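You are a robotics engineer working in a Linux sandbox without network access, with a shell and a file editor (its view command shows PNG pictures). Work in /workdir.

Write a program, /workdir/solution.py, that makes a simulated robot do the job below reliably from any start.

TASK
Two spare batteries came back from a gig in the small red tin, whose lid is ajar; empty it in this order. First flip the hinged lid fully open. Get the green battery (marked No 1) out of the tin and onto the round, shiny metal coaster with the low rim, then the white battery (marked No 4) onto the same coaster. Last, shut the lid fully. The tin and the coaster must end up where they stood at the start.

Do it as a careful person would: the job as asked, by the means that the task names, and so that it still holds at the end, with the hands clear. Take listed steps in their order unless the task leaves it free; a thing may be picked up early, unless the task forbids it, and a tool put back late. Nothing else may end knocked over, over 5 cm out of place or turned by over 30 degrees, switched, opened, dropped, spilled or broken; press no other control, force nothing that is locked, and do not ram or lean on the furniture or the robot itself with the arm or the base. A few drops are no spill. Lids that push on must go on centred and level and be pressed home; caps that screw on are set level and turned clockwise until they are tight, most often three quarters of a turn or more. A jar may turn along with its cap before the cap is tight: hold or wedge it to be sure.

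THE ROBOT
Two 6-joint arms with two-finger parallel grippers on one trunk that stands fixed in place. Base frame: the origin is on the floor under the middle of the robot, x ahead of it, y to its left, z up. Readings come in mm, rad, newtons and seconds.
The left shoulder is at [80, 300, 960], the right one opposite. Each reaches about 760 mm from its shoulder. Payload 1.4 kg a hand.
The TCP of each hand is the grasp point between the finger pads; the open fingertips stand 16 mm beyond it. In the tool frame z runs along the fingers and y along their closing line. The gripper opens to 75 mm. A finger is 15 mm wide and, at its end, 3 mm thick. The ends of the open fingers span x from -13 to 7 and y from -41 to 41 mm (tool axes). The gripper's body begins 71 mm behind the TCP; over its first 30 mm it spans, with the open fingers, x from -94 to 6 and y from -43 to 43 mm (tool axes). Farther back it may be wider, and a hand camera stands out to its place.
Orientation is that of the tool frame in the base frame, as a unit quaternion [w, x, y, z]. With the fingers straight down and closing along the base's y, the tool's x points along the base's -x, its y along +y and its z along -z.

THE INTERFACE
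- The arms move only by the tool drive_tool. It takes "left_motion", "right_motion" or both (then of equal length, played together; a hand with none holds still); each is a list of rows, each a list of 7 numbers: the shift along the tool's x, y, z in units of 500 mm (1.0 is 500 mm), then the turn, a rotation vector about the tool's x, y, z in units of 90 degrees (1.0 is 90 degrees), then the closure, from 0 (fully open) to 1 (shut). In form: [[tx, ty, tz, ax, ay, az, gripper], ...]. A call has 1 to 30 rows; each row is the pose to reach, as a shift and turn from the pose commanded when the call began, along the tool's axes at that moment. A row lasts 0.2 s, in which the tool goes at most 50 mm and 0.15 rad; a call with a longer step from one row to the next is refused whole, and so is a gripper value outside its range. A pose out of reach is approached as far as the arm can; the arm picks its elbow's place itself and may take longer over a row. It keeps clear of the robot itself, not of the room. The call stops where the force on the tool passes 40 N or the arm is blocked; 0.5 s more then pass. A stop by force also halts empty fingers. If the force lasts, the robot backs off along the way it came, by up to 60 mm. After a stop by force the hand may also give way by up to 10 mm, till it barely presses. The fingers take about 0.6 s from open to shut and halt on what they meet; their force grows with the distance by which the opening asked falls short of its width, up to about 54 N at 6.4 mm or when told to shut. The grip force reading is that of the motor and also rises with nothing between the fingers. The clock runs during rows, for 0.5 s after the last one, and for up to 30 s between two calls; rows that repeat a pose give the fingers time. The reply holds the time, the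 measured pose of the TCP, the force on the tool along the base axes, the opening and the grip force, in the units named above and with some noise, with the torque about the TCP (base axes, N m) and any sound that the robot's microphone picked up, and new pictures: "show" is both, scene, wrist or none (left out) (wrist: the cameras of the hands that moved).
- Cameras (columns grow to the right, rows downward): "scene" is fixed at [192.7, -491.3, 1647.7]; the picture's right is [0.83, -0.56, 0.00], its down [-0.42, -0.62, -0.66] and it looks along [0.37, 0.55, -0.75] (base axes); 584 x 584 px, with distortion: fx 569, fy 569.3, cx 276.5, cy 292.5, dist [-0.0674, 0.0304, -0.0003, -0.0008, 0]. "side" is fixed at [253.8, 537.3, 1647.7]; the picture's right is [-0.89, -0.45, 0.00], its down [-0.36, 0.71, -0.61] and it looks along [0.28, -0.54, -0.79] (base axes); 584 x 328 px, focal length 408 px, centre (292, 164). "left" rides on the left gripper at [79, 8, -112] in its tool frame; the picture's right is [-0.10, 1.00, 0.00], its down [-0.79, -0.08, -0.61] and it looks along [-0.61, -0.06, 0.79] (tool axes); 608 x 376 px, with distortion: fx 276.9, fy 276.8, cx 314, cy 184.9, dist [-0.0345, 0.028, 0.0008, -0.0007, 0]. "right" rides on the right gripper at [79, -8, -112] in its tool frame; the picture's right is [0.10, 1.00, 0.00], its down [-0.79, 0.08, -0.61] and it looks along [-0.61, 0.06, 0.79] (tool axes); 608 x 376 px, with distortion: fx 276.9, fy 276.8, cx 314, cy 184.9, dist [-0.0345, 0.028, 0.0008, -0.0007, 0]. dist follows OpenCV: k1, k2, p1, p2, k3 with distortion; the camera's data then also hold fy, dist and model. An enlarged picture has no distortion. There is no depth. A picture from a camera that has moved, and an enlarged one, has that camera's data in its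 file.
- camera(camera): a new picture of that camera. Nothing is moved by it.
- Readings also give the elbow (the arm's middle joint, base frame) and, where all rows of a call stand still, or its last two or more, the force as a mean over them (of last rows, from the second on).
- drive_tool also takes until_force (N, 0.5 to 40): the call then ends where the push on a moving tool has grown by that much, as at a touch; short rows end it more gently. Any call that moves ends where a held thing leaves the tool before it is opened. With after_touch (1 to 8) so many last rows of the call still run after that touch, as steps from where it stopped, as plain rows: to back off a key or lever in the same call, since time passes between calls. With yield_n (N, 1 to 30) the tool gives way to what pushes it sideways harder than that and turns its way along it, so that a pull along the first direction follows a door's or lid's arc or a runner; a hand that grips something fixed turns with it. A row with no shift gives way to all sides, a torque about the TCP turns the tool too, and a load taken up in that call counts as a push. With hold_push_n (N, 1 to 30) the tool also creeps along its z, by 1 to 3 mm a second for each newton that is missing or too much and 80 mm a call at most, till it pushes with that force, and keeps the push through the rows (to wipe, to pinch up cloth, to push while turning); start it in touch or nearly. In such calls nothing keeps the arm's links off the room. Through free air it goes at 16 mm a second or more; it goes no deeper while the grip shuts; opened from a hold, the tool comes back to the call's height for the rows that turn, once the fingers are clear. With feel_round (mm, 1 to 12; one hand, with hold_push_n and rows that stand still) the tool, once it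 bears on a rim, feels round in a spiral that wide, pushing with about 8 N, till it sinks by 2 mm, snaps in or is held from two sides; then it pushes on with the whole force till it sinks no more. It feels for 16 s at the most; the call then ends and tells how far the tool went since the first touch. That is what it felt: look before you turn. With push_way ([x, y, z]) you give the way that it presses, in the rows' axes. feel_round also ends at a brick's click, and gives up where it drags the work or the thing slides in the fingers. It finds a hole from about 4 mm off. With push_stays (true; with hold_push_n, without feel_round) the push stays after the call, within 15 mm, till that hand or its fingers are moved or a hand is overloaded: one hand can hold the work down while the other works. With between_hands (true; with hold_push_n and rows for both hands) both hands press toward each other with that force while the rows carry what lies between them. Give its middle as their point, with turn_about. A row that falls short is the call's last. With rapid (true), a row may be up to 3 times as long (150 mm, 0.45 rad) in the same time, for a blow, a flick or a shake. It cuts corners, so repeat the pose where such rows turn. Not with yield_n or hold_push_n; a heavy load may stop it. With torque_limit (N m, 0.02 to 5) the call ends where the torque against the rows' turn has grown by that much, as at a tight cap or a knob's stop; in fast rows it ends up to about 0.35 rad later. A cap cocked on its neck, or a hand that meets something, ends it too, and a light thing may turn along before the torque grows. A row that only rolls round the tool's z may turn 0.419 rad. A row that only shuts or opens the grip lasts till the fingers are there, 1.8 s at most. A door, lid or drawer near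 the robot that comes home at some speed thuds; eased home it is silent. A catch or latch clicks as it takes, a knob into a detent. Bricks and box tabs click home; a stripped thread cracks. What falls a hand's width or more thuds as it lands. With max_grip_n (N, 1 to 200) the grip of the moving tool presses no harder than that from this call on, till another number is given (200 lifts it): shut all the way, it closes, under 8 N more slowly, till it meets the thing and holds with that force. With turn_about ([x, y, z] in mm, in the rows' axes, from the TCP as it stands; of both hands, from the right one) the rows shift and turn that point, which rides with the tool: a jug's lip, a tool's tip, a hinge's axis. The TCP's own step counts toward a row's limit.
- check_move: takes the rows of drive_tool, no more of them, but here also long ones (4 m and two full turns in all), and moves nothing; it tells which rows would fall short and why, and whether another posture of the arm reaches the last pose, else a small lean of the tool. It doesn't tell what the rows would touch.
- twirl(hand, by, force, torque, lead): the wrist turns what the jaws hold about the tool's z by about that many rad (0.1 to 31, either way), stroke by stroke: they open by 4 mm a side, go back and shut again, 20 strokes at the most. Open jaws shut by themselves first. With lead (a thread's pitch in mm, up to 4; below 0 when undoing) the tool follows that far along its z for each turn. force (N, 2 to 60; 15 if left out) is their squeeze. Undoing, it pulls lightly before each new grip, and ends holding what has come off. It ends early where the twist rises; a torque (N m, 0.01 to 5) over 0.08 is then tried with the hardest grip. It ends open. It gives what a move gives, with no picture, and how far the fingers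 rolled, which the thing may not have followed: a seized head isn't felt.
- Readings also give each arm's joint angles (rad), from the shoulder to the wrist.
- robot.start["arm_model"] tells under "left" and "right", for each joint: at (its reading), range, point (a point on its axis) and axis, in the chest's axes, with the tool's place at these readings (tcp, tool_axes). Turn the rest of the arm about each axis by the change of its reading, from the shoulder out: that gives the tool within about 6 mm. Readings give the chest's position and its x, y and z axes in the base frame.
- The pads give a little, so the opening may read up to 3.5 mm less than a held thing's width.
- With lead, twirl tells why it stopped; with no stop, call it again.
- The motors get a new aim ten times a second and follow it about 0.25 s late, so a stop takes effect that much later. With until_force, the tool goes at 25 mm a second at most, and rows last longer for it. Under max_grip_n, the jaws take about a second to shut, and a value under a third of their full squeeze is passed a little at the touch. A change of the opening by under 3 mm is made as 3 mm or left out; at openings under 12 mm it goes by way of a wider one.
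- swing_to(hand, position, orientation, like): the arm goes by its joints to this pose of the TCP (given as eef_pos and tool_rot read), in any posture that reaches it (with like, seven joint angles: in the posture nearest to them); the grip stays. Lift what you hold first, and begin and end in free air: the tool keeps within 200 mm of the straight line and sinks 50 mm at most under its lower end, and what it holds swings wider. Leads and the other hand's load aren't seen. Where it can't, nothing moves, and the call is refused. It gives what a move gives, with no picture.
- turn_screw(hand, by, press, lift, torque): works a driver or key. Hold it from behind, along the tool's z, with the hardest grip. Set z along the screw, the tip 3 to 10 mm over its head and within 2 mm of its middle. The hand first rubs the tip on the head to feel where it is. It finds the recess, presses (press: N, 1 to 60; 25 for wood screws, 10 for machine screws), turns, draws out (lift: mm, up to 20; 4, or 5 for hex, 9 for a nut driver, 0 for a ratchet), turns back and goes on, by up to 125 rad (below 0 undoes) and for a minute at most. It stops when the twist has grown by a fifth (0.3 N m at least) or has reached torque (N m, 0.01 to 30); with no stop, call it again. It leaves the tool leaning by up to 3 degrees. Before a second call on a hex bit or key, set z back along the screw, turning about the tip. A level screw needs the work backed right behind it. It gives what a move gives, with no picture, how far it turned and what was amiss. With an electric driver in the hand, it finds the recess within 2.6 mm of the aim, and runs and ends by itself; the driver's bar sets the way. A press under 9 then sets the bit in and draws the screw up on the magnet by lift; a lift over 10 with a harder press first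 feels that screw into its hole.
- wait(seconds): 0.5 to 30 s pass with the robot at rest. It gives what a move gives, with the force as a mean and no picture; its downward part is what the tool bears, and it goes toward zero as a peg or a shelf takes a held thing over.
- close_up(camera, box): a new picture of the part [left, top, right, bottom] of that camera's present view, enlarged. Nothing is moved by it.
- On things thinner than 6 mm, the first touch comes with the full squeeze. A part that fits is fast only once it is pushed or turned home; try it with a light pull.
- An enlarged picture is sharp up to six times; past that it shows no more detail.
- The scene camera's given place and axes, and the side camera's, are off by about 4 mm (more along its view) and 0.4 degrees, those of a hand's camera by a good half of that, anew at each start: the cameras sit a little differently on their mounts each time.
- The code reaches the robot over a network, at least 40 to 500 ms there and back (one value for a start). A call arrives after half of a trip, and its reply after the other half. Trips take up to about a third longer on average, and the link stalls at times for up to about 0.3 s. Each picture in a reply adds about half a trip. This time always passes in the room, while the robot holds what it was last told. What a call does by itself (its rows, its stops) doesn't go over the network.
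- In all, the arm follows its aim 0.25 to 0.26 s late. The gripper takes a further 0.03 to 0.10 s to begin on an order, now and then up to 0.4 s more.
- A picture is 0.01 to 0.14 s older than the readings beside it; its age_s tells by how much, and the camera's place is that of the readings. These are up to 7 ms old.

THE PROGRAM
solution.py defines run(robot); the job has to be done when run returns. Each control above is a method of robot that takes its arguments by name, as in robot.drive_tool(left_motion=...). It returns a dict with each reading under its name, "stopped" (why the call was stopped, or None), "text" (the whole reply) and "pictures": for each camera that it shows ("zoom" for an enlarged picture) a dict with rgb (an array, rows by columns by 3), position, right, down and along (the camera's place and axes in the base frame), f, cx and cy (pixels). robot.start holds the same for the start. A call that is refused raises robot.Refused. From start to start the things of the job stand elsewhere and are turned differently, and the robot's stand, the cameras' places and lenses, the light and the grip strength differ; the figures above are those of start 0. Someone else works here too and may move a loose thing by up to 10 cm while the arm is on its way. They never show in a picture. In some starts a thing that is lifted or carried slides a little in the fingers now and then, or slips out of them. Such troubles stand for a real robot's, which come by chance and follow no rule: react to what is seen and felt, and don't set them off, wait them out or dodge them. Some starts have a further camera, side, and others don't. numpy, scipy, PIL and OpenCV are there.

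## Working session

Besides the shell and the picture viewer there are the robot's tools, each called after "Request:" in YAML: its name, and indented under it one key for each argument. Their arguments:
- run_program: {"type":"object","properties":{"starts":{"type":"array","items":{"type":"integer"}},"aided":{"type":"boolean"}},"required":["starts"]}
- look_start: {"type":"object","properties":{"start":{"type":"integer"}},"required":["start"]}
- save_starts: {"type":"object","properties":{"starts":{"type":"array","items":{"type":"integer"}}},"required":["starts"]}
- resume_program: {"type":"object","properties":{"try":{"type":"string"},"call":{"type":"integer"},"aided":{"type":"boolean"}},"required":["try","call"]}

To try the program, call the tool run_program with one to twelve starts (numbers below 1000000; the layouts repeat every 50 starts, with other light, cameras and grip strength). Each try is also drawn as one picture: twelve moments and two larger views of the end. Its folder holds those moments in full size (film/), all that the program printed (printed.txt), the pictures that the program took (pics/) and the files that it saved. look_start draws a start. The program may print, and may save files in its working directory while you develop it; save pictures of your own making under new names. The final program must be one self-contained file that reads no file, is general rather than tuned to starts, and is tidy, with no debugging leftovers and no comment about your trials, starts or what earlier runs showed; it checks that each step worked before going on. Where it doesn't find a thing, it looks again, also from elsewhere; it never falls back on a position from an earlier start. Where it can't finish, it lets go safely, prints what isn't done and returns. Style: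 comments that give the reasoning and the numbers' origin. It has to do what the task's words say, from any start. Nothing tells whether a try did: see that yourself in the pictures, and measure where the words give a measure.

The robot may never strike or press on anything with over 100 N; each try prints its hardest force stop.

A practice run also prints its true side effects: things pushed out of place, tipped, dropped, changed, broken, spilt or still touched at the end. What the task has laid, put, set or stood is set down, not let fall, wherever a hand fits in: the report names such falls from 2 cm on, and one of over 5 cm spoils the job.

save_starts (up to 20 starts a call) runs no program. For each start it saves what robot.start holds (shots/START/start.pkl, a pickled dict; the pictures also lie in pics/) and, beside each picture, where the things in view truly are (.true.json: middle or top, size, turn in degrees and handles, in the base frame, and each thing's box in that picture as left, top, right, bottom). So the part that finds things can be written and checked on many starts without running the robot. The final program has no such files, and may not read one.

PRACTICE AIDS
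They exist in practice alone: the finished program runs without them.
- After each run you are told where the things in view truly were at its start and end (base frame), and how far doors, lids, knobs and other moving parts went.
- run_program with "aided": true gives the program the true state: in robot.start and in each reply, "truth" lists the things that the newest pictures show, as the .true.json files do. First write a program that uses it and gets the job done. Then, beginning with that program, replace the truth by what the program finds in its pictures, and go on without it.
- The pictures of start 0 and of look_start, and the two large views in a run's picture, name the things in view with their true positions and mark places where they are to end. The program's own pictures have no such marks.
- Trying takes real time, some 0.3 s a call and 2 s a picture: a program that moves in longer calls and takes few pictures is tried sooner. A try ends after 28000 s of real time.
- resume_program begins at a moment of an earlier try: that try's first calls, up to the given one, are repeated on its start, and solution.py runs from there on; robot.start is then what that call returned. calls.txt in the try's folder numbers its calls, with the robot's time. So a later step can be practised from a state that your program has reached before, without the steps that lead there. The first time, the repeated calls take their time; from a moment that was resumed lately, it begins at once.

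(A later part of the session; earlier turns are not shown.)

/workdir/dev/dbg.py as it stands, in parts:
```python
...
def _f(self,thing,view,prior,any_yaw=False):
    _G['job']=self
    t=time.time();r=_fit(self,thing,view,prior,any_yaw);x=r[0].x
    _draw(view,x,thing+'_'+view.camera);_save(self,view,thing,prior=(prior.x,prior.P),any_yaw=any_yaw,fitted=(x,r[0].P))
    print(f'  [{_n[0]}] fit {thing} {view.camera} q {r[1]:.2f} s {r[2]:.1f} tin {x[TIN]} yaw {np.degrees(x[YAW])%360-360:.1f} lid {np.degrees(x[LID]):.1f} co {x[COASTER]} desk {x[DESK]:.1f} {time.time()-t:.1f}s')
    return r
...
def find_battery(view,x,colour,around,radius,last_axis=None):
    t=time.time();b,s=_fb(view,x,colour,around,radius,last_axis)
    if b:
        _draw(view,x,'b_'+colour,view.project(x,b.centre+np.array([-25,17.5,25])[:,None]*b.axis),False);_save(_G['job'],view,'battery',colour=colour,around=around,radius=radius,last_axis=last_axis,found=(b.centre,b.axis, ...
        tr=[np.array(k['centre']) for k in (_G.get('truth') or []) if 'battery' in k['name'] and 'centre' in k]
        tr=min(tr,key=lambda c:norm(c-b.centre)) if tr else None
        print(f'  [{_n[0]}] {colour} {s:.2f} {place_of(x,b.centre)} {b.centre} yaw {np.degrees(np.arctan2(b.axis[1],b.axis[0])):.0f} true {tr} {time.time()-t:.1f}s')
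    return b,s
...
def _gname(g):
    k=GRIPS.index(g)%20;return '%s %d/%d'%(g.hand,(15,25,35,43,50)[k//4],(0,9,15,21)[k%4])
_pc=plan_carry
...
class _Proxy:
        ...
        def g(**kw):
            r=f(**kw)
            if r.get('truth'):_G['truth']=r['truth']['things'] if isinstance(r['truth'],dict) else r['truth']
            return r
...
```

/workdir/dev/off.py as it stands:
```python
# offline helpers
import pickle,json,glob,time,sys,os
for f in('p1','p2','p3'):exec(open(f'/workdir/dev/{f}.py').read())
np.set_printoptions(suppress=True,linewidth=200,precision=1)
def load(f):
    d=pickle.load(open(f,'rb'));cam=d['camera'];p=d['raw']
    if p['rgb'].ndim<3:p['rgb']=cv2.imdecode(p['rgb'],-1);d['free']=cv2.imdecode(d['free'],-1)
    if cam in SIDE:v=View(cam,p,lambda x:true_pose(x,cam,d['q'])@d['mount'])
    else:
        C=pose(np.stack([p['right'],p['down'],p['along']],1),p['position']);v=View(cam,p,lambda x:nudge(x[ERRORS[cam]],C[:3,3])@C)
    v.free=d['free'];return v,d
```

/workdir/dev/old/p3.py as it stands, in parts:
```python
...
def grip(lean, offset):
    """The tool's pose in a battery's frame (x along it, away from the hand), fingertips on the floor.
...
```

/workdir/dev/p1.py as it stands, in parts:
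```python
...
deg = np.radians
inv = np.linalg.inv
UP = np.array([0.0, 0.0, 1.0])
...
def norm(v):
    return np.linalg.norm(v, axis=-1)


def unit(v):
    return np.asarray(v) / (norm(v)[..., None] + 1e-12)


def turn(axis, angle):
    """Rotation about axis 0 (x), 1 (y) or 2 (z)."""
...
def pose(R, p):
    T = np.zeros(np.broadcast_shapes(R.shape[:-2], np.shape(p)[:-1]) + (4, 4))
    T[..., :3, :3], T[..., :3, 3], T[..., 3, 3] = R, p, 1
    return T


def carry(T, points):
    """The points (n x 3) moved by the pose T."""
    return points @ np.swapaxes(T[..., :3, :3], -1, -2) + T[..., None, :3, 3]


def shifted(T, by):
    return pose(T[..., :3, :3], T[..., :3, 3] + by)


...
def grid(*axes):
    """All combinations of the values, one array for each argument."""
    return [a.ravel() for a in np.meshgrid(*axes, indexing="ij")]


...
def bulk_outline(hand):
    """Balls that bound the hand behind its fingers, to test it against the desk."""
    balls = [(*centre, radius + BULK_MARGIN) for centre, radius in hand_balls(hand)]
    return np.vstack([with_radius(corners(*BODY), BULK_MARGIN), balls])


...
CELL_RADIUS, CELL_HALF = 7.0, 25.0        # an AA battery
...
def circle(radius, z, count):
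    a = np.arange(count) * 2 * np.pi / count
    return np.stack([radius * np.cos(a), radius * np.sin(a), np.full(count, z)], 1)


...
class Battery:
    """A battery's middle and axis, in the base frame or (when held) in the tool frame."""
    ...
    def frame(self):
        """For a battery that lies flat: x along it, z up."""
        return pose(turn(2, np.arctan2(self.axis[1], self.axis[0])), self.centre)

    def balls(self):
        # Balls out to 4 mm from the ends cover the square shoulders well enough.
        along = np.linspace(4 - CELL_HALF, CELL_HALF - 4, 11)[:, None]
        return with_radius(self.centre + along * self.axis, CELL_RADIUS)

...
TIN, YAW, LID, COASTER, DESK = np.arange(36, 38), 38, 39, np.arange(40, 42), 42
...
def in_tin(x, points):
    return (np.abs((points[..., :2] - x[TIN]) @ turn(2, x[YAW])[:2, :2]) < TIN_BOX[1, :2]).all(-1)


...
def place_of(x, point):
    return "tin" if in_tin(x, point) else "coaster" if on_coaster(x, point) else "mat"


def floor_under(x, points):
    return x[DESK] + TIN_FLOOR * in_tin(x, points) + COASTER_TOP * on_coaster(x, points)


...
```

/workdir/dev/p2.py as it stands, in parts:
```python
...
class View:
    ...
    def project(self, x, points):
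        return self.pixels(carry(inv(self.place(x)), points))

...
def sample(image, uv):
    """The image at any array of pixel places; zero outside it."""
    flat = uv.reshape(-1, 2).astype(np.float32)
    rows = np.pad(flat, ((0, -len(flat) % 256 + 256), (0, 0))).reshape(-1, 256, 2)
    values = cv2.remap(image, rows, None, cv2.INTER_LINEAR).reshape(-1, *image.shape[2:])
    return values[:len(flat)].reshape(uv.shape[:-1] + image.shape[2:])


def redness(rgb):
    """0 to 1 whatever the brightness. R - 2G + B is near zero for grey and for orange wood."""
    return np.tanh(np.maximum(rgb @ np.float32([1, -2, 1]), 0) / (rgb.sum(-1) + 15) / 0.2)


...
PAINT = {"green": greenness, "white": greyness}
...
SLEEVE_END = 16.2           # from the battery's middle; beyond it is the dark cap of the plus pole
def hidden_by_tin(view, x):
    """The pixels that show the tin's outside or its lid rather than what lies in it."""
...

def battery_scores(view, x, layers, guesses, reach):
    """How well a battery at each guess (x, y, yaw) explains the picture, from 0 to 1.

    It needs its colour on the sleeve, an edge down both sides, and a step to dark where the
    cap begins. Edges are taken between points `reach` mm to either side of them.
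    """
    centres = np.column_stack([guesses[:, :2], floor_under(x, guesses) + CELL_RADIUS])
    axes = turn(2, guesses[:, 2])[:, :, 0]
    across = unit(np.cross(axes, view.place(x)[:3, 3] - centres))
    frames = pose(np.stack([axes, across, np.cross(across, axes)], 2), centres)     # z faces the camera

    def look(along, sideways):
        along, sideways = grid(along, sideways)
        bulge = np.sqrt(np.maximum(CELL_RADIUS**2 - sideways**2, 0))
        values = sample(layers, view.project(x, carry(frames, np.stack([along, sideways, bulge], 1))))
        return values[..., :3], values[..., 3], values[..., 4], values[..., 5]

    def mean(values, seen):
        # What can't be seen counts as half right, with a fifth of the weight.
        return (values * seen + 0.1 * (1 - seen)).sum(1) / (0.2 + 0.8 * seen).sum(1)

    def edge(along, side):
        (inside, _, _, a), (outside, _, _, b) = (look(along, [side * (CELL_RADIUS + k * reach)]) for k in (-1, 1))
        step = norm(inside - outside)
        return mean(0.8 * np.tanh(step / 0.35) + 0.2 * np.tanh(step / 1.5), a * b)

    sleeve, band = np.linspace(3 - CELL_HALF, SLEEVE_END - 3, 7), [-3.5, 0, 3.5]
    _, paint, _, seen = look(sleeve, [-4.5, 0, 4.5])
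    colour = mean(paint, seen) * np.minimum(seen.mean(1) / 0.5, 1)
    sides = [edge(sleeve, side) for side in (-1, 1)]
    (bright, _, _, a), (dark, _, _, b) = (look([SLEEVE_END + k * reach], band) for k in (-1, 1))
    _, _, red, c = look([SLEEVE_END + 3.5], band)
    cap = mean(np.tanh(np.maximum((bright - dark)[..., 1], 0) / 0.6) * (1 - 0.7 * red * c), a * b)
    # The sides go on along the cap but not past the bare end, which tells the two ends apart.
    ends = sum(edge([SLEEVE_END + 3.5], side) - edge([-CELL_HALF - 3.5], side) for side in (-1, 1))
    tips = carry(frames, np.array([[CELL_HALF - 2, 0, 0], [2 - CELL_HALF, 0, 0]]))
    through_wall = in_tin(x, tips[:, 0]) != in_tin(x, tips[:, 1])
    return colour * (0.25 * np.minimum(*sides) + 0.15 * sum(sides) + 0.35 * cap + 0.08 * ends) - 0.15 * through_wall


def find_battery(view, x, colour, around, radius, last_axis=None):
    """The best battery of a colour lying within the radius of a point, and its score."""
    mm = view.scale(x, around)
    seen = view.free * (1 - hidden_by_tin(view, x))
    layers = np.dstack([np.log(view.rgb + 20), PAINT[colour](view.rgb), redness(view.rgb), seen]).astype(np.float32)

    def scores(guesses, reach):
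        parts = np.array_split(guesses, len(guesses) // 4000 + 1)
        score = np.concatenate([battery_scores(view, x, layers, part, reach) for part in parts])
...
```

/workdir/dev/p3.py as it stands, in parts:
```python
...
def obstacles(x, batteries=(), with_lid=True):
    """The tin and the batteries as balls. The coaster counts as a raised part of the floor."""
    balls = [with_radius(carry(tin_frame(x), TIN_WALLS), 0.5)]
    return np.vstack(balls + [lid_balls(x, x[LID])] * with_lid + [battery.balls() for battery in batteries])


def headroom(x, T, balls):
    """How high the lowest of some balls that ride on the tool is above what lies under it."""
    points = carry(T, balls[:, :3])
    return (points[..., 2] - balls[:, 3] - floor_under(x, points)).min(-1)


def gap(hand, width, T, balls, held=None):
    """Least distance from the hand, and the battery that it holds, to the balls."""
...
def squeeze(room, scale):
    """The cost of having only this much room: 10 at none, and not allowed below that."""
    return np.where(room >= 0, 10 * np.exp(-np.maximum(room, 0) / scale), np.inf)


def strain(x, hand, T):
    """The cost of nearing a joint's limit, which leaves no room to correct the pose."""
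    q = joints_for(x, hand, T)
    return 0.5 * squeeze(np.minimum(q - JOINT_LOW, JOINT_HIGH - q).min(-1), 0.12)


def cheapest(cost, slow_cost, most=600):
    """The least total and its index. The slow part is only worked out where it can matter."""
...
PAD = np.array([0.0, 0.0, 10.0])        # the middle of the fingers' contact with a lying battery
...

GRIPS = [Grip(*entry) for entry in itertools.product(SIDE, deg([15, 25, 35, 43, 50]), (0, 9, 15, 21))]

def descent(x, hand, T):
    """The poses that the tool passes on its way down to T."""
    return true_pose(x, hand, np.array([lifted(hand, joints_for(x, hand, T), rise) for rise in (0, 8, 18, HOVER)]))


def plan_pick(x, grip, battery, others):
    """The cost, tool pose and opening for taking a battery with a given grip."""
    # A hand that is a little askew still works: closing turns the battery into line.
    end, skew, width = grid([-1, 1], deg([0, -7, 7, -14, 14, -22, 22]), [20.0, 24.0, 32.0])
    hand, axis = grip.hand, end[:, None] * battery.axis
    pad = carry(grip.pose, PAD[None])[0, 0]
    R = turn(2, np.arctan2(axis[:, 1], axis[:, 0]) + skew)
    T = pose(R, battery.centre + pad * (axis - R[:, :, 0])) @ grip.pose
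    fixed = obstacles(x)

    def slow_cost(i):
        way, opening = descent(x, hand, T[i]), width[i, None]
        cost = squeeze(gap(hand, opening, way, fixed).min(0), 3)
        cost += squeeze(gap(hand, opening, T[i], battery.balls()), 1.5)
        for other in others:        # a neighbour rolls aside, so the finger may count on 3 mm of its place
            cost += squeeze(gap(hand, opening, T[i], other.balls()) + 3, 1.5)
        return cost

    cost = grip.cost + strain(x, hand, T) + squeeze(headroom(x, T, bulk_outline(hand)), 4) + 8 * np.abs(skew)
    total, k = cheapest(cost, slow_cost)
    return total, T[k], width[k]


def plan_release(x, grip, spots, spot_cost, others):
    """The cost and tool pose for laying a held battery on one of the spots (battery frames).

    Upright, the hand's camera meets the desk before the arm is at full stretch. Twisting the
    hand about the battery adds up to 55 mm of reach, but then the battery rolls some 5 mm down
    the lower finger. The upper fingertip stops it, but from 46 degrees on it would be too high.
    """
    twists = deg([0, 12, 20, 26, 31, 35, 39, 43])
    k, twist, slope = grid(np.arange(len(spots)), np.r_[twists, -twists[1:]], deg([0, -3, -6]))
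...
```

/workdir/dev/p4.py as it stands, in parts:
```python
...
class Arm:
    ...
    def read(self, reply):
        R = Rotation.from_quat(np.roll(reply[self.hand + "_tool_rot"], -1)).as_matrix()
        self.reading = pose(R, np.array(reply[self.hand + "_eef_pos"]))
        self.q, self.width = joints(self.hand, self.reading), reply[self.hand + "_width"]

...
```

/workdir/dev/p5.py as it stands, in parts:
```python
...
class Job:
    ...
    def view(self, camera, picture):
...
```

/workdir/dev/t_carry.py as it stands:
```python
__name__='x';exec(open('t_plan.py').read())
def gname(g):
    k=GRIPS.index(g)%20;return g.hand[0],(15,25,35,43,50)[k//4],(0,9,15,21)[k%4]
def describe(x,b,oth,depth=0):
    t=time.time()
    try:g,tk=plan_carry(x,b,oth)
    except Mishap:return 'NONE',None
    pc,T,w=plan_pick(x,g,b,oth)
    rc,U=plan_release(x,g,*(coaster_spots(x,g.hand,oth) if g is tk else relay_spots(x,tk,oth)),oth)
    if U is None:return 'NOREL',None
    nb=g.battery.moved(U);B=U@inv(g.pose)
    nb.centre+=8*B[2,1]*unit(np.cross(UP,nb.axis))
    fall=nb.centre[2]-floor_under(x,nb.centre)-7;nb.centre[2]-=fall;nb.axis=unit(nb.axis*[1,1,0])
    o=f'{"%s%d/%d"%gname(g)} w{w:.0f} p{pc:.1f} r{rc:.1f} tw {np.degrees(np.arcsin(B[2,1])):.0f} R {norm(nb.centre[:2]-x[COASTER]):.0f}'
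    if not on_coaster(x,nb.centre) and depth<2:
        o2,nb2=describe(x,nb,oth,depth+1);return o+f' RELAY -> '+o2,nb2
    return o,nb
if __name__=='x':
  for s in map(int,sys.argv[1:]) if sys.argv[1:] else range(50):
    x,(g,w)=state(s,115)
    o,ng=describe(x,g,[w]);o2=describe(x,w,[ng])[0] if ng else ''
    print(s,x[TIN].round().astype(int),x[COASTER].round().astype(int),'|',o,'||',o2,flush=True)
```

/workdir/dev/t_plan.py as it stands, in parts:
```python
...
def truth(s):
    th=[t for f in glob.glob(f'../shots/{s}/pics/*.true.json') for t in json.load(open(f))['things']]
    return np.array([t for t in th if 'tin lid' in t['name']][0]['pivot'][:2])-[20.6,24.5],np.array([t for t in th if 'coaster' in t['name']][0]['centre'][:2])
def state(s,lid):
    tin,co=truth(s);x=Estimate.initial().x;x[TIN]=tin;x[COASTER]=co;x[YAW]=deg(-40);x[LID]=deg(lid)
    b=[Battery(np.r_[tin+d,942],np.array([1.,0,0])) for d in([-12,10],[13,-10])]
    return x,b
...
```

View /tmp/a.png

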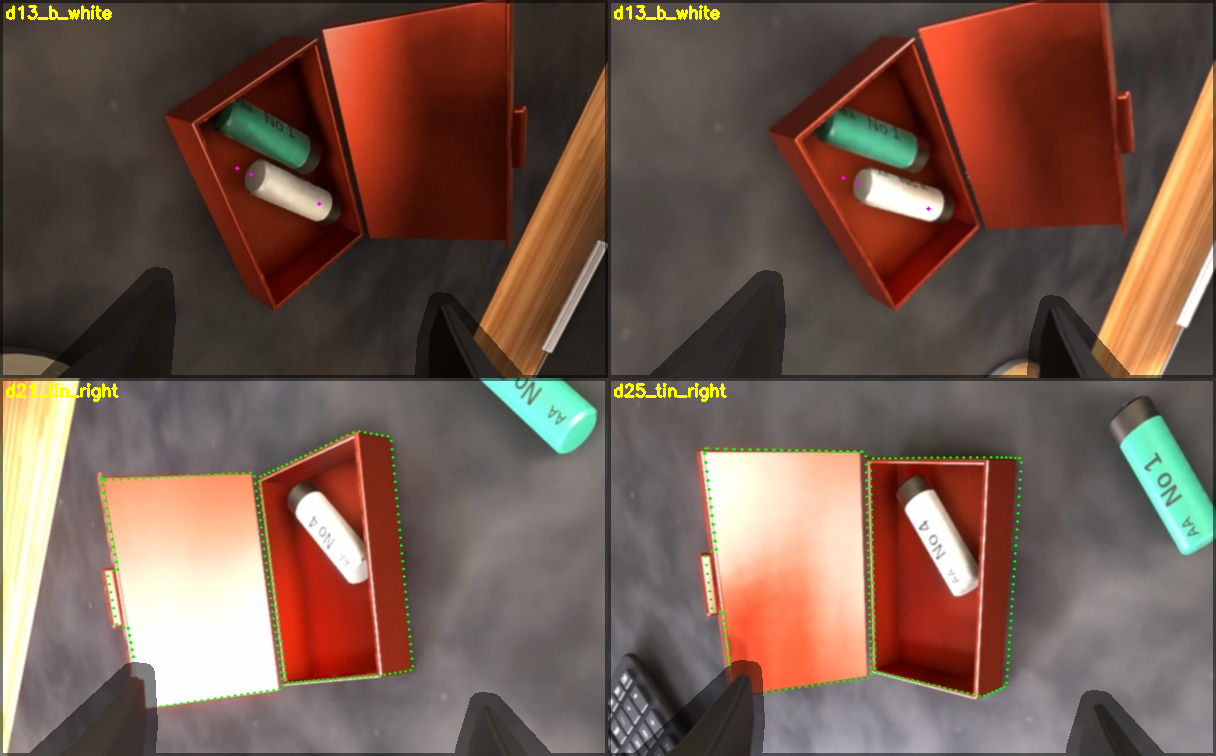

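```bash
cd /workdir/dev; python3 - <<'EOF'
s=open('p3.py').read()
a=s.index("def plan_pick");b=s.index("def plan_release")
s=s[:a]+'''def plan_pick(x, grip, battery, others):
    """The cost, tool pose and opening for taking a battery with a given grip."""
    # A hand that is a little askew or aside still works: closing brings the battery into line.
    end, skew, aside, width = grid([-1, 1], deg([0, -7, 7, -14, 14, -22, 22]), [0, -1.5, 1.5, -3, 3], [20.0, 24.0, 32.0])
    hand, axis = grip.hand, end[:, None] * battery.axis
    pad = carry(grip.pose, PAD[None])[0, 0]
    R = turn(2, np.arctan2(axis[:, 1], axis[:, 0]) + skew)
    T = pose(R, battery.centre + pad * (axis - R[:, :, 0]) + aside[:, None] * R[:, :, 1]) @ grip.pose
    fixed = obstacles(x)

    def slow_cost(i):
        cost = squeeze(gap(hand, width[i, None], descent(x, hand, T[i]), fixed).min(0), 3)
        # What counts is that the tips get past the batteries' widest part. They roll aside, so 2 mm of overlap can do.
        for cell in (battery, *others):
            cost += 2 * squeeze(gap(hand, width[i, None], shifted(T[i], 5 * UP), cell.balls()) + 2, 1.5)
        return cost

    cost = (grip.cost + strain(x, hand, T) + squeeze(headroom(x, T, bulk_outline(hand)), 4)
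            + 8 * np.abs(skew) + np.abs(aside) / 4)
    total, k = cheapest(cost, slow_cost)
    return total, T[k], width[k]


'''+s[b:]
s=s.replace("(0, 9, 15, 21))]","(-15, -8, 0, 9, 15, 21))]")
open('p3.py','w').write(s)
for f in('t_carry.py','dbg.py'):
    s=open(f).read()
    s=s.replace("%20;","%30;").replace("[k//4],(0,9,15,21)[k%4]","[k//6],(-15,-8,0,9,15,21)[k%6]")
    open(f,'w').write(s)
EOF
cat > t_pert.py <<'EOF'
__name__='y';exec(open('t_plan.py').read())
def gname(g):
    k=GRIPS.index(g)%30;return '%s%d/%d'%(g.hand[0],(15,25,35,43,50)[k//6],(-15,-8,0,9,15,21)[k%6])
seen=set()
for s in range(50):
    tin=tuple(truth(s)[0].round(-1))
    if tin in seen:continue
    seen.add(tin);print(s,tin)
    x,_=state(s,114)
    def B(dx,dy,yaw=0):return Battery(np.r_[x[TIN]+[dx,dy],942],turn(2,deg(yaw))[:,0])
    o=''
    for name,b,oth in [('G',B(-12,10),[B(13,-10)]),('Gback',B(-12,15),[B(12,-1)]),('Gtouch',B(-12,10),[B(12,-4)]),('W',B(13,-10),[]),('Wback',B(12,-1),[]),('W-5',B(13,-15),[]),('Wfront',B(13,-20),[]),('Wfr-15',B(13,-20,-15),[]),('Walong',B(-14,-17,-40),[])]:
        t=time.time();r=[plan_pick(x,g,b,oth) for g in GRIPS];k=np.argmin([a[0] for a in r]);c,T,w=r[k]
        F=inv(b.frame())@T@inv(GRIPS[k].pose)
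        o+=f' {name} {gname(GRIPS[k])} c{c:.1f} w{w:.0f} sk{np.degrees(np.arcsin(F[1,0])):.0f} y{F[1,3]:.1f} |'
    print(o,f'{time.time()-t:.1f}s',flush=True)
EOF
time python3 t_pert.py
```

```text
0 (np.float64(620.0), np.float64(100.0))
 G l35/0 c7.4 w20 sk0 y1.5 | Gback l35/0 c12.9 w32 sk-22 y-2.8 | Gtouch l35/9 c11.1 w20 sk-14 y-2.2 | W l43/0 c3.4 w20 sk0 y0.0 | Wback l43/0 c2.9 w20 sk0 y0.0 | W-5 l43/0 c6.4 w20 sk0 y0.0 | Wfront l43/21 c8.5 w32 sk-22 y-10.6 | Wfr-15 l43/0 c8.3 w20 sk-14 y-0.0 | Walong l43/0 c1.5 w32 sk0 y0.0 | 0.3s
3 (np.float64(620.0), np.float64(0.0))
 G l50/-8 c11.0 w20 sk0 y1.5 | Gback l43/0 c13.6 w32 sk-22 y-2.8 | Gtouch l43/9 c14.4 w24 sk-22 y-3.4 | W r50/-8 c7.4 w24 sk7 y-1.0 | Wback r50/0 c6.1 w24 sk7 y-0.0 | W-5 r50/-8 c9.0 w20 sk7 y-1.0 | Wfront l50/21 c10.1 w32 sk-22 y-10.6 | Wfr-15 l50/21 c11.0 w32 sk-22 y-10.6 | Walong l43/9 c2.7 w32 sk0 y0.0 | 0.2s
4 (np.float64(570.0), np.float64(50.0))
 G l35/0 c6.5 w20 sk0 y1.5 | Gback l35/0 c12.6 w32 sk-22 y-2.8 | Gtouch l35/9 c11.0 w20 sk-14 y-2.2 | W l43/-8 c2.9 w20 sk0 y0.0 | Wback l35/9 c2.6 w24 sk0 y0.0 | W-5 l43/-8 c5.1 w20 sk0 y0.0 | Wfront l35/21 c8.4 w32 sk-22 y-10.6 | Wfr-15 l43/-8 c7.5 w32 sk-22 y4.4 | Walong l35/0 c1.1 w32 sk-0 y-0.0 | 0.2s
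5 (np.float64(520.0), np.float64(100.0))
 G l25/0 c5.7 w20 sk0 y1.5 | Gback l15/9 c10.3 w32 sk-22 y-4.8 | Gtouch l25/9 c10.6 w32 sk-22 y-0.6 | W l25/0 c1.6 w24 sk0 y0.0 | Wback l35/9 c1.9 w24 sk0 y0.0 | W-5 l25/0 c2.5 w20 sk0 y0.0 | Wfront l25/0 c5.4 w20 sk0 y0.0 | Wfr-15 l25/0 c4.8 w20 sk-0 y-0.0 | Walong l35/0 c1.1 w32 sk-0 y0.0 | 0.5s
8 (np.float64(520.0), np.float64(150.0))
 G l25/0 c5.7 w20 sk0 y1.5 | Gback l15/9 c9.9 w32 sk-22 y-4.8 | Gtouch l25/9 c10.6 w32 sk-22 y-0.6 | W l25/0 c1.5 w24 sk0 y0.0 | Wback l35/9 c1.9 w24 sk0 y0.0 | W-5 l25/0 c2.4 w20 sk0 y0.0 | Wfront l25/0 c5.2 w20 sk0 y0.0 | Wfr-15 l25/0 c4.7 w20 sk-0 y-0.0 | Walong l35/0 c1.1 w32 sk-0 y-0.0 | 0.5s
9 (np.float64(570.0), np.float64(100.0))
 G l35/0 c6.4 w20 sk0 y1.5 | Gback l25/9 c11.2 w32 sk-22 y-4.8 | Gtouch l25/9 c10.8 w32 sk-22 y-0.6 | W l35/0 c1.9 w24 sk0 y0.0 | Wback l35/9 c1.9 w24 sk0 y0.0 | W-5 l35/0 c3.7 w20 sk0 y0.0 | Wfront l35/0 c6.6 w20 sk0 y0.0 | Wfr-15 l35/0 c6.3 w20 sk-0 y-0.0 | Walong l35/0 c1.1 w32 sk-0 y-0.0 | 0.4s
14 (np.float64(470.0), np.float64(100.0))
 G l25/0 c5.7 w20 sk0 y1.5 | Gback l15/9 c9.7 w32 sk-22 y-4.8 | Gtouch l25/9 c10.6 w32 sk-22 y-0.6 | W l25/0 c1.4 w24 sk0 y0.0 | Wback l35/9 c1.9 w24 sk0 y0.0 | W-5 l25/0 c2.3 w20 sk0 y0.0 | Wfront l25/0 c5.1 w20 sk0 y0.0 | Wfr-15 l25/0 c4.6 w20 sk-0 y-0.0 | Walong l35/0 c1.1 w32 sk-0 y0.0 | 0.5s
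15 (np.float64(520.0), np.float64(50.0))
 G l25/0 c5.9 w20 sk0 y1.5 | Gback l25/9 c11.1 w32 sk-22 y-4.8 | Gtouch l25/9 c10.7 w32 sk-22 y-0.6 | W l35/0 c1.8 w24 sk0 y0.0 | Wback l35/9 c1.9 w24 sk0 y0.0 | W-5 l35/0 c3.5 w20 sk0 y0.0 | Wfront l35/0 c6.3 w20 sk0 y0.0 | Wfr-15 l35/0 c6.2 w20 sk-0 y-0.0 | Walong l35/0 c1.0 w32 sk-0 y0.0 | 0.7s
28 (np.float64(470.0), np.float64(50.0))
 G l25/0 c5.7 w20 sk0 y1.5 | Gback l15/9 c9.9 w32 sk-22 y-4.8 | Gtouch l25/9 c10.6 w32 sk-22 y-0.6 | W l25/0 c1.5 w24 sk0 y0.0 | Wback l35/9 c1.9 w24 sk0 y0.0 | W-5 l25/0 c2.5 w20 sk0 y0.0 | Wfront l25/0 c5.3 w20 sk0 y0.0 | Wfr-15 l25/0 c4.7 w20 sk-0 y-0.0 | Walong l35/0 c1.0 w32 sk-0 y0.0 | 0.5s
31 (np.float64(470.0), np.float64(150.0))
 G l25/0 c5.7 w20 sk0 y1.5 | Gback l15/9 c9.6 w32 sk-22 y-4.8 | Gtouch l25/9 c10.6 w32 sk-22 y-0.6 | W l25/0 c1.4 w24 sk0 y0.0 | Wback l35/9 c1.9 w24 sk0 y0.0 | W-5 l25/0 c2.3 w20 sk0 y0.0 | Wfront l25/0 c5.1 w20 sk0 y0.0 | Wfr-15 l25/0 c4.6 w20 sk-0 y-0.0 | Walong l35/0 c1.1 w32 sk-0 y-0.0 | 0.6s
41 (np.float64(570.0), np.float64(150.0))
 G l25/0 c5.8 w20 sk0 y1.5 | Gback l25/9 c11.1 w32 sk-22 y-4.8 | Gtouch l25/9 c10.7 w32 sk-22 y-0.6 | W l35/0 c1.8 w24 sk0 y0.0 | Wback l35/9 c1.9 w24 sk0 y0.0 | W-5 l35/0 c3.5 w20 sk0 y0.0 | Wfront l35/0 c6.3 w20 sk0 y0.0 | Wfr-15 l35/0 c6.2 w20 sk-0 y-0.0 | Walong l35/0 c1.1 w32 sk-0 y-0.0 | 0.4s
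real	1m49.395s
user	1m32.354s
sys	0m17.101s
```

```bash
cd /workdir/dev; sed -i 's/+ 8 \* np.abs(skew) + np.abs(aside) \/ 4/+ 12 * np.abs(skew) + np.abs(aside) \/ 4/' p3.py; cat t_t.py t_b.py t_v.py; du -sh ../runs/*
```

```text
exec(open('off.py').read())
rng=np.random.default_rng(0)
for f in sorted(sum((glob.glob(f'../runs/{r}*/v*.pkl') for r in sys.argv[1:]),[])):
    v,d=load(f)
    if d['tag']!='tin':continue
    pr=Estimate(*d['prior']);pr=pr.loosened(ERRORS[d['camera']],ARM_DRIFT) if d['camera'] in SIDE else pr
    e,q=fit_tin(v,pr,pr.x[YAW]+deg(np.arange(0,360,15) if d['any_yaw'] else [0]),d['lids'])
    print(f[8:11]+f[-8:-4],d['camera'][0],f'{q:.2f}/{pr.surprise(e):.1f}',end=' | ')
exec(open('off.py').read())
for n in('09','10','12','14','15'):
    v,d=load(f'../runs/008_start0/v{n}.pkl');x=d['fitted'][0]
    for c in PAINT:
        t=time.time();b,s=find_battery(v,x,c,np.r_[x[TIN],940],50)
        print(n,c,round(s,2),b and b.centre[:2]-x[TIN],b and np.degrees(np.arctan2(b.axis[1],b.axis[0])).round(),round(time.time()-t,1))
exec(open('off.py').read())
ims=[]
for n in('09','10','12','14','15'):
    v,d=load(f'../runs/008_start0/v{n}.pkl');x=d['fitted'][0]
    im=np.ascontiguousarray(d['raw']['rgb'][...,::-1]).copy()
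    for c in PAINT:
        b,s=find_battery(v,x,c,np.r_[x[TIN],940],50)
        if b is None:continue
        uv=v.project(x,b.centre+np.array([-25,17.5,25])[:,None]*b.axis)
        for p,col in zip(uv,[(255,0,0),(0,255,255),(0,0,255)]):cv2.circle(im,tuple(int(k) for k in p),2,col,-1)
        print(n,c,round(s,2),b.centre[:2]-x[TIN])
    ims.append(im)
ims.append(ims[0]*0)
cv2.imwrite('/tmp/o.png',np.vstack([np.hstack(ims[i:i+2]) for i in(0,2,4)]))
20M	../runs/004_start0
12M	../runs/005_start21
32M	../runs/006_start17
33M	../runs/006_start21
5.1M	../runs/007_start17
29M	../runs/008_start0
5.3M	../runs/009_start0
5.3M	../runs/009_start17
5.1M	../runs/009_start21
5.3M	../runs/010_start0
5.2M	../runs/010_start21
34M	../runs/011_start17
31M	../runs/012_start0
15M	../runs/013_start17
47M	../runs/014_start2
32M	../runs/014_start21
25M	../runs/015_start21
24M	../runs/015_start4
27M	../runs/015_start48
30M	../runs/015_start6
```

```bash
cd /workdir/dev; cat > t_b2.py <<'EOF'
exec(open('off.py').read())
src=open('p2.py').read()
a=src.index('def battery_scores');b=src.index('def find_battery')
exec(src[a:b].replace("    return colour * (","    if len(guesses)<3:print('colour',colour.round(2),'sides',np.round(sides,2).T,'cap',cap.round(2),'ends',ends.round(2),through_wall)\n    return colour * ("))
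np.set_printoptions(precision=2)
for f in('015_start4/v13','015_start21/v13','015_start6/v17'):
    v,d=load(f'../runs/{f}.pkl');x=d['x']
    if d['tag']!='battery' or d['colour']!='white':print(f,d['tag']);continue
    seen=v.free*(1-hidden_by_tin(v,x))
    layers=np.dstack([np.log(v.rgb+20),PAINT['white'](v.rgb),redness(v.rgb),seen]).astype(np.float32)
    c,ax,s=d['found'];g=np.r_[c[:2],np.arctan2(ax[1],ax[0])]
    best=None
    G=np.stack(grid(c[0]+np.arange(5,14,.5),c[1]+np.arange(-2,2,.5),deg(np.arange(-5,6))),1);sc=battery_scores(v,x,layers,G,1.0);t=G[sc.argmax()]
    print(f,g,t,battery_scores(v,x,layers,np.array([g,t]),1.0),battery_scores(v,x,layers,np.array([g,t]),2.5))
    B=Battery(np.r_[t[:2],c[2]],turn(2,t[2])[:,0])
    al=np.arange(-36,34,2.);print(sample(v.rgb,v.project(x,B.centre+7*UP+al[:,None]*B.axis)).round().astype(int).T)
EOF
python3 t_b2.py
```

```text
colour [0.97 0.96] sides [[0.97 0.98]
 [0.98 0.98]] cap [0.77 0.79] ends [ 0.87 -0.34] [False False]
colour [0.97 0.96] sides [[0.99 0.95]
 [0.97 0.98]] cap [0.8 0.8] ends [ 0.03 -0.22] [False False]
015_start4/v13 [577.78  48.04  -3.13] [587.78  47.54   0.  ] [0.84 0.75] [0.78 0.76]
[[ 67  82  87  99 109 189 230 233 232 233 234 231 229 227 228 225 222 219 217 213 209 206 202 203 197 192 124  46  47  52  53  62  69  78  81]
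 [ 23  69  73  85  93 169 214 219 219 221 221 216 212 211 210 206 203 198 197 193 188 185 182 183 178 173 110  38  39  40  11   7  10  14  15]
 [ 12  57  61  72  81 151 190 194 195 198 196 188 183 181 182 177 173 170 168 164 160 159 155 156 152 148  93  27  28  28   5   2   3   5   4]]
colour [1.   0.98] sides [[0.92 0.9 ]
 [0.94 0.96]] cap [0.69 0.74] ends [0.6  0.06] [False False]
colour [1.   0.98] sides [[0.98 0.99]
 [0.98 0.99]] cap [0.78 0.83] ends [0.23 0.57] [False False]
015_start21/v13 [629.16  -1.76   3.08] [639.16  -1.26  -0.07] [0.78 0.77] [0.83 0.86]
[[108 121 124 134 162 227 255 255 254 255 255 255 255 255 255 254 255 255 255 255 255 255 255 255 255 255 225  92  89  89  79  82  87  93  95]
 [ 36  97 107 117 146 221 255 255 254 255 255 255 254 255 255 254 255 255 255 255 255 255 255 255 255 255 221  80  76  74  33  13  15  18  20]
 [ 17  80  90 101 130 212 255 255 255 254 255 255 255 254 254 253 251 250 250 251 252 251 253 251 250 248 208  60  55  52  20   4   6   8   9]]
colour [1. 1.] sides [[0.96 0.96]
 [0.97 0.97]] cap [0.76 0.81] ends [ 0.93 -0.03] [False False]
colour [1. 1.] sides [[0.98 0.95]
 [0.96 0.98]] cap [0.81 0.84] ends [-0.04 -0.07] [False False]
015_start6/v17 [525.74  97.73   3.1 ] [536.24  97.23  -0.03] [0.87 0.81] [0.81 0.82]
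[[ 73  80  90 107 117 232 236 237 234 234 234 232 232 232 228 230 231 226 218 218 217 216 218 216 216 213  86  54  56  58  56  68  80  88  92]
 [ 23  67  79  95 104 225 232 233 227 228 227 223 222 223 218 219 219 213 204 203 202 200 203 201 200 200  77  45  49  41   7  11  17  20  22]
 [ 10  56  65  81  90 208 213 214 206 205 203 197 195 197 191 193 195 187 177 175 173 173 177 174 175 175  63  34  36  30   2   2   6   6   8]]
```

```bash
cd /workdir/dev; python3 - <<'EOF'
s=open('p2.py').read()
a=s.index("def battery_scores");b=s.index("def find_battery")
s=s[:a]+'''def battery_scores(view, x, layers, guesses, reach):
    """How well a battery at each guess (x, y, yaw) explains the picture, from 0 to 1.

    It needs its colour on the sleeve, an edge down both sides and at both ends, and a step to
    dark where the cap begins. Edges are taken between points `reach` mm to either side of them.
    """
    centres = np.column_stack([guesses[:, :2], floor_under(x, guesses) + CELL_RADIUS])
    axes, sight = turn(2, guesses[:, 2])[:, :, 0], unit(view.place(x)[:3, 3] - centres)
    across = unit(np.cross(axes, sight))
    frames = pose(np.stack([axes, across, np.cross(across, axes)], 2), centres)     # z faces the camera

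    def look(along, sideways, facing=1.0):
        along, sideways = grid(along, sideways)
        bulge = np.sqrt(np.maximum(CELL_RADIUS**2 - sideways**2, 0))
        points = carry(frames, np.stack([along, sideways, 0 * along], 1))
        points += np.reshape(facing, (-1, 1, 1)) * bulge[:, None] * frames[:, None, :3, 2]
        values = sample(layers, view.project(x, points))
        return values[..., :3], values[..., 3], values[..., 4], values[..., 5]

    def mean(values, seen):
        # What can't be seen counts as half right, with a fifth of the weight.
        return (values * seen + 0.1 * (1 - seen)).sum(1) / (0.2 + 0.8 * seen).sum(1)

    def edge(inner, outer):
        step = norm(inner[0] - outer[0])
        return mean(0.8 * np.tanh(step / 0.35) + 0.2 * np.tanh(step / 1.5), inner[3] * outer[3])

    sleeve, band = np.linspace(3 - CELL_HALF, SLEEVE_END - 3, 7), [-3.5, 0, 3.5]
    _, paint, _, seen = look(sleeve, [-4.5, 0, 4.5])
    colour = mean(paint, seen) * np.minimum(seen.mean(1) / 0.5, 1)
    sides = [edge(*(look(sleeve, [side * (CELL_RADIUS + k * reach)]) for k in (-1, 1))) for side in (-1, 1)]
    # At the end that faces the camera, the outline is the far side of that face's circle.
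    ends = [edge(*(look([end * (CELL_HALF + k * reach)], band, -end * np.sign((axes * sight).sum(1))) for k in (-1, 1)))
            for end in (-1, 1)]
    (bright, _, _, a), (dark, _, _, b) = (look([SLEEVE_END + k * reach], band) for k in (-1, 1))
    _, _, red, c = look([SLEEVE_END + 3.5], band)
    cap = mean(np.tanh(np.maximum((bright - dark)[..., 1], 0) / 0.6) * (1 - 0.7 * red * c), a * b)
    tips = carry(frames, np.array([[CELL_HALF - 2, 0, 0], [2 - CELL_HALF, 0, 0]]))
    through_wall = in_tin(x, tips[:, 0]) != in_tin(x, tips[:, 1])
    return colour * (0.22 * np.minimum(*sides) + 0.12 * sum(sides) + 0.12 * sum(ends) + 0.3 * cap) - 0.15 * through_wall


'''+s[b:]
open('p2.py','w').write(s)
EOF
cat > t_b.py <<'EOF'
exec(open('off.py').read())
prev=None
for f in sorted(sum((glob.glob(f'../runs/{r}*/v*.pkl') for r in sys.argv[1:]),[])):
    v,d=load(f)
    if d['tag']!='battery' or not d['truth']:continue
    key=(f[:-8],d['colour'],tuple(np.round(d['found'][0]/3)),tuple(np.round(d['q'],1)) if 'q' in d else 0)
    if key in (globals().setdefault('done',set())):continue
    done.add(key)
    x=d['x'];b,s=find_battery(v,x,d['colour'],d['around'],d['radius'],None)
    th=d['truth'];tr=[np.array(k['centre'][:2]) for k in th if 'battery' in k['name']]
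    off=[x[TIN]-(np.array(k['pivot'][:2])-[20.6,24.5]) for k in th if 'tin lid' in k['name']]+[x[COASTER]-k['centre'][:2] for k in th if 'coaster' in k['name']]
    if b is None:continue
    off=off[0] if off else 0
    e=min((b.centre[:2]-off-t for t in tr),key=norm) if tr else None
    print(f[8:-4].replace('_start','_'),d['camera'][0],d['colour'][0],place_of(x,b.centre)[0],f'{s:.2f} (was {d["found"][2]:.2f})',e,f'{np.degrees(np.arctan2(b.axis[1],b.axis[0])):.0f}')
EOF
python3 t_b.py 011 012 014 015 | column -c 200
```

```text
bash: column: command not found
Exception ignored on flushing sys.stdout:
BrokenPipeError: [Errno 32] Broken pipe
```

```bash
cd /workdir/dev; python3 t_b.py 011 012 014 015 | paste - -
```

```text
011_17/v12 r g t 0.86 (was 0.82) [-9.   0.5] 179	011_17/v13 r w t 0.89 (was 0.88) [-0.2  0.5] -0
011_17/v15 l w c 0.25 (was 0.31) [ -15.1 -143.1] -7	011_17/v17 l g t 0.73 (was 0.75) [-0.5  0.5] 0
011_17/v18 l w t 0.86 (was 0.89) [-0.6  0.4] -2	011_17/v27 l g c 0.76 (was 0.85) [ 0.7 -0.8] -22
011_17/v28 l w c 0.40 (was 0.38) [ 22.8 -28.5] 101	011_17/v30 l w t 0.87 (was 0.89) [ 0.3 -0.1] -2
011_17/v32 l g c 0.81 (was 0.86) [ 0.5 -0.6] -23	011_17/v33 l w c 0.38 (was 0.40) [ 31.6 -23.7] 129
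011_17/v35 l w t 0.86 (was 0.89) [0.3 0. ] -3	011_17/v44 l w c 0.89 (was 0.90) [-0.6 -0.7] -25
012_0/v11 l g t 0.80 (was 0.80) [-9.1  0.8] 178	012_0/v12 l w t 0.85 (was 0.88) [-0.5  0.8] -2
012_0/v14 l w c 0.39 (was 0.54) [109.5 -73.6] 98	012_0/v16 l g t 0.79 (was 0.80) [-0.2 -0.5] -4
012_0/v17 l w t 0.84 (was 0.85) [-0.6  0.8] -3	012_0/v26 l w c 0.44 (was 0.52) [ 76.8 -77.6] 163
012_0/v28 l w t 0.92 (was 0.89) [-0.6  0.7] -2	012_0/v29 s g m 0.67 (was 0.65) [ 0.1 -0.4] 46
012_0/v30 l g m 0.73 (was 0.69) [ 2.6 -3.5] 46	012_0/v31 l g m 0.73 (was 0.74) [5.3 0.2] 46
012_0/v32 l g m 0.74 (was 0.74) [ 5.1 -0.5] 46	012_0/v34 l g m 0.75 (was 0.75) [ 4.9 -1.5] 46
012_0/v35 l g m 0.75 (was 0.75) [ 3.5 -0.9] 45	014_2/v14 l g t 0.83 (was 0.81) [-9.  0.] 180
014_2/v15 l w t 0.86 (was 0.89) [-0.5  0.4] -2	014_2/v18 l g t 0.80 (was 0.79) [ 0.  -0.2] -2
014_2/v19 l w t 0.85 (was 0.89) [-0.6  0. ] -4	014_2/v25 l g m 0.84 (was 0.84) [-2.1 -3.9] -0
014_2/v27 r g m 0.82 (was 0.91) [-0.1 -1.9] 0	014_2/v28 r g m 0.81 (was 0.92) [ 0.9 -4.2] 1
014_2/v30 l g m 0.84 (was 0.85) [-1.  -1.8] 2	014_2/v37 l g c 0.77 (was 0.87) [-3.1 -0.9] 3
014_2/v39 l w t 0.85 (was 0.86) [-0.6 -1.1] -2	014_2/v43 l w t 0.85 (was 0.88) [-0.6 -1.1] -2
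014_2/v49 l w m 0.90 (was 0.93) [-2.2 -3.2] -15	014_2/v60 l w c 0.86 (was 0.84) [-2.  -2.2] 17
014_21/v12 r g t 0.83 (was 0.80) [-9.2  0.3] 180	014_21/v13 r w t 0.85 (was 0.83) [-0.3  0. ] -2
015_21/v12 r g t 0.81 (was 0.82) [-9.4  1.3] 178	015_21/v13 r w t 0.85 (was 0.78) [0.4 0.5] -2
015_21/v15 r g t 0.82 (was 0.80) [-9.   1.3] 178	015_21/v16 r w t 0.83 (was 0.80) [0.4 0.4] -2
015_21/v19 r w t 0.85 (was 0.78) [0.4 0.4] -2	015_4/v12 r g t 0.80 (was 0.82) [-9.   0.9] 178
015_4/v13 r w t 0.84 (was 0.84) [0.3 0. ] -0	015_4/v19 r w t 0.84 (was 0.84) [0.4 0. ] -2
015_48/v11 l g t 0.82 (was 0.82) [-9.2  0.1] -180	015_48/v12 l w t 0.88 (was 0.84) [-0.5  0.3] -2
015_48/v15 l g t 0.82 (was 0.83) [-0.1 -0.2] -0	015_48/v16 l w t 0.85 (was 0.87) [-0.7  0. ] -4
015_48/v20 l g m 0.78 (was 0.84) [-0.5 -0. ] -0	015_6/v16 r g t 0.83 (was 0.84) [-0.1  0.3] 0
015_6/v17 r w t 0.86 (was 0.87) [0.4 0. ] -2	015_6/v25 r g t 0.82 (was 0.77) [0.3 0.5] -2
015_6/v34 r g t 0.83 (was 0.83) [0.4 0.7] -1	
```

```bash
cd /workdir/dev; python3 - <<'EOF'
s=open('p2.py').read()
a=s.index("    def look(along");b=s.index("def find_battery")
s=s[:a]+'''    def look(along, sideways, depth=None):
        """The layers at points on the battery's near side, or else at a given z."""
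        along, sideways = grid(along, sideways)
        z = np.sqrt(np.maximum(CELL_RADIUS**2 - sideways**2, 0)) if depth is None else depth[:, None]
        points = carry(frames, np.stack([along, sideways, 0 * along], 1)) + z[..., None] * frames[:, None, :3, 2]
        values = sample(layers, view.project(x, points))
        return values[..., :3], values[..., 3], values[..., 4], values[..., 5]

    def mean(values, seen):
        # What can't be seen counts as half right, with a fifth of the weight.
        return (values * seen + 0.1 * (1 - seen)).sum(1) / (0.2 + 0.8 * seen).sum(1)

    def edge(inner, outer):
        step = norm(inner[0] - outer[0])
        return mean(0.8 * np.tanh(step / 0.35) + 0.2 * np.tanh(step / 1.5), inner[3] * outer[3])

    sleeve, band = np.linspace(3 - CELL_HALF, SLEEVE_END - 3, 7), [-3.5, 0, 3.5]
    _, paint, _, seen = look(sleeve, [-4.5, 0, 4.5])
    colour = mean(paint, seen) * np.minimum(seen.mean(1) / 0.5, 1)
    sides = [edge(*(look(sleeve, [side * (CELL_RADIUS + k * reach)]) for k in (-1, 1))) for side in (-1, 1)]
    (bright, _, _, a), (dark, _, _, b) = (look([SLEEVE_END + k * reach], band) for k in (-1, 1))
    _, _, red, c = look([SLEEVE_END + 3.5], band)
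    cap = mean(np.tanh(np.maximum((bright - dark)[..., 1], 0) / 0.6) * (1 - 0.7 * red * c), a * b)
    # Where an end faces the camera, the outline is the far side of that face.
    rim = CELL_RADIUS * np.sign((axes * sight).sum(1))
    ends = [edge(*(look([end * (CELL_HALF + k * reach)], [-1, 1], -end * rim) for k in (-1, 1))) for end in (-1, 1)]
    # A shaded face looks much like the cap. A guess that mixes them up leaves the true cap beyond its bare end.
    beyond = [look([-CELL_HALF - 3, -CELL_HALF - 5], [sideways], rim) for sideways in (-10, 0, 10)]
    left_over = np.minimum(edge(*beyond[:2]), edge(*beyond[1:]))
    tips = carry(frames, np.array([[CELL_HALF - 2, 0, 0], [2 - CELL_HALF, 0, 0]]))
    through_wall = in_tin(x, tips[:, 0]) != in_tin(x, tips[:, 1])
    shape = 0.24 * np.minimum(*sides) + 0.14 * sum(sides) + 0.3 * cap + 0.1 * sum(ends) - 0.2 * left_over
    return colour * shape - 0.15 * through_wall


'''+s[b:]
open('p2.py','w').write(s)
EOF
python3 t_b.py 011 012 014 015 | paste - -
```

```text
011_17/v12 r g t 0.76 (was 0.82) [0.  0.4] -2	011_17/v13 r w t 0.83 (was 0.88) [-0.2  0.9] -3
011_17/v15 l w c 0.25 (was 0.31) [ -15.7 -141.4] 151	011_17/v17 l g t 0.69 (was 0.75) [-0.3  0.5] -1
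011_17/v18 l w t 0.86 (was 0.89) [-0.1  0.3] 0	011_17/v27 l g c 0.72 (was 0.85) [ 0.6 -0.8] -22
011_17/v28 l w c 0.41 (was 0.38) [ 23.3 -28.2] 102	011_17/v30 l w t 0.86 (was 0.89) [ 0.3 -0.1] -2
011_17/v32 l g c 0.77 (was 0.86) [ 0.5 -0.6] -23	011_17/v33 l w c 0.38 (was 0.40) [ 29.2 -25.1] 120
011_17/v35 l w t 0.85 (was 0.89) [0.4 0.3] -3	011_17/v44 l w c 0.88 (was 0.90) [-0.5 -0.2] -23
012_0/v11 l g t 0.67 (was 0.80) [-9.4  0.5] 176	012_0/v12 l w t 0.82 (was 0.88) [-0.2  0.6] -4
012_0/v14 l w c 0.38 (was 0.54) [ 77.9 -76.2] 132	012_0/v16 l g t 0.76 (was 0.80) [-0.1 -1.3] -0
012_0/v17 l w t 0.82 (was 0.85) [-0.6  0.7] -1	012_0/v26 l w c 0.45 (was 0.52) [ 78.7 -79.4] 150
012_0/v28 l w t 0.90 (was 0.89) [-0.3  0.4] -1	012_0/v29 s g m 0.61 (was 0.65) [-0.4 -0.9] 48
012_0/v30 l g m 0.74 (was 0.69) [ 2.2 -3.5] 46	012_0/v31 l g m 0.73 (was 0.74) [4.9 0.4] 47
012_0/v32 l g m 0.75 (was 0.74) [ 4.7 -0.5] 47	012_0/v34 l g m 0.74 (was 0.75) [ 4.8 -1.3] 46
012_0/v35 l g m 0.75 (was 0.75) [ 3.6 -1. ] 47	014_2/v14 l g t 0.76 (was 0.81) [-9.2 -0.3] 177
014_2/v15 l w t 0.85 (was 0.89) [-0.4  0.4] -2	014_2/v18 l g t 0.73 (was 0.79) [-0.1 -0.2] -0
014_2/v19 l w t 0.83 (was 0.89) [-0.6  0.2] -0	014_2/v25 l g m 0.84 (was 0.84) [-2.1 -4. ] -2
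014_2/v27 r g m 0.80 (was 0.91) [-0.4 -2. ] 5	014_2/v28 r g m 0.80 (was 0.92) [ 0.9 -4.4] 5
014_2/v30 l g m 0.85 (was 0.85) [-1.  -1.7] 1	014_2/v37 l g c 0.78 (was 0.87) [-3.  -1.1] 4
014_2/v39 l w t 0.83 (was 0.86) [-0.5 -1.1] -0	014_2/v43 l w t 0.84 (was 0.88) [-0.5 -1.1] -2
014_2/v49 l w m 0.92 (was 0.93) [-2.2 -3.3] -17	014_2/v60 l w c 0.79 (was 0.84) [-2.3 -1.7] 14
014_21/v12 r g t 0.75 (was 0.80) [-0.1 -0.1] -2	014_21/v13 r w t 0.78 (was 0.83) [-0.5  0.1] -3
015_21/v12 r g t 0.75 (was 0.82) [-9.   1.1] 178	015_21/v13 r w t 0.84 (was 0.78) [ 0.4 -0.1] -1
015_21/v15 r g t 0.75 (was 0.80) [-9.5  0.3] 180	015_21/v16 r w t 0.83 (was 0.80) [0.4 0.2] -0
015_21/v19 r w t 0.84 (was 0.78) [0.4 0.2] -1	015_4/v12 r g t 0.73 (was 0.82) [-0.5  0.5] -2
015_4/v13 r w t 0.79 (was 0.84) [0.7 0.9] -5	015_4/v19 r w t 0.78 (was 0.84) [0.3 0.5] -4
015_48/v11 l g t 0.73 (was 0.82) [-9.3 -0.6] 178	015_48/v12 l w t 0.87 (was 0.84) [-0.2  0. ] -2
015_48/v15 l g t 0.80 (was 0.83) [-0.1 -0.5] 0	015_48/v16 l w t 0.84 (was 0.87) [-0.6 -0.1] -2
015_48/v20 l g m 0.78 (was 0.84) [-0.2  0.3] 0	015_6/v16 r g t 0.75 (was 0.84) [-0.1  0.8] -3
015_6/v17 r w t 0.84 (was 0.87) [0.4 0.8] -4	015_6/v25 r g t 0.74 (was 0.77) [0.2 0.5] -2
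015_6/v34 r g t 0.74 (was 0.83) [0.3 0.8] -2	
```

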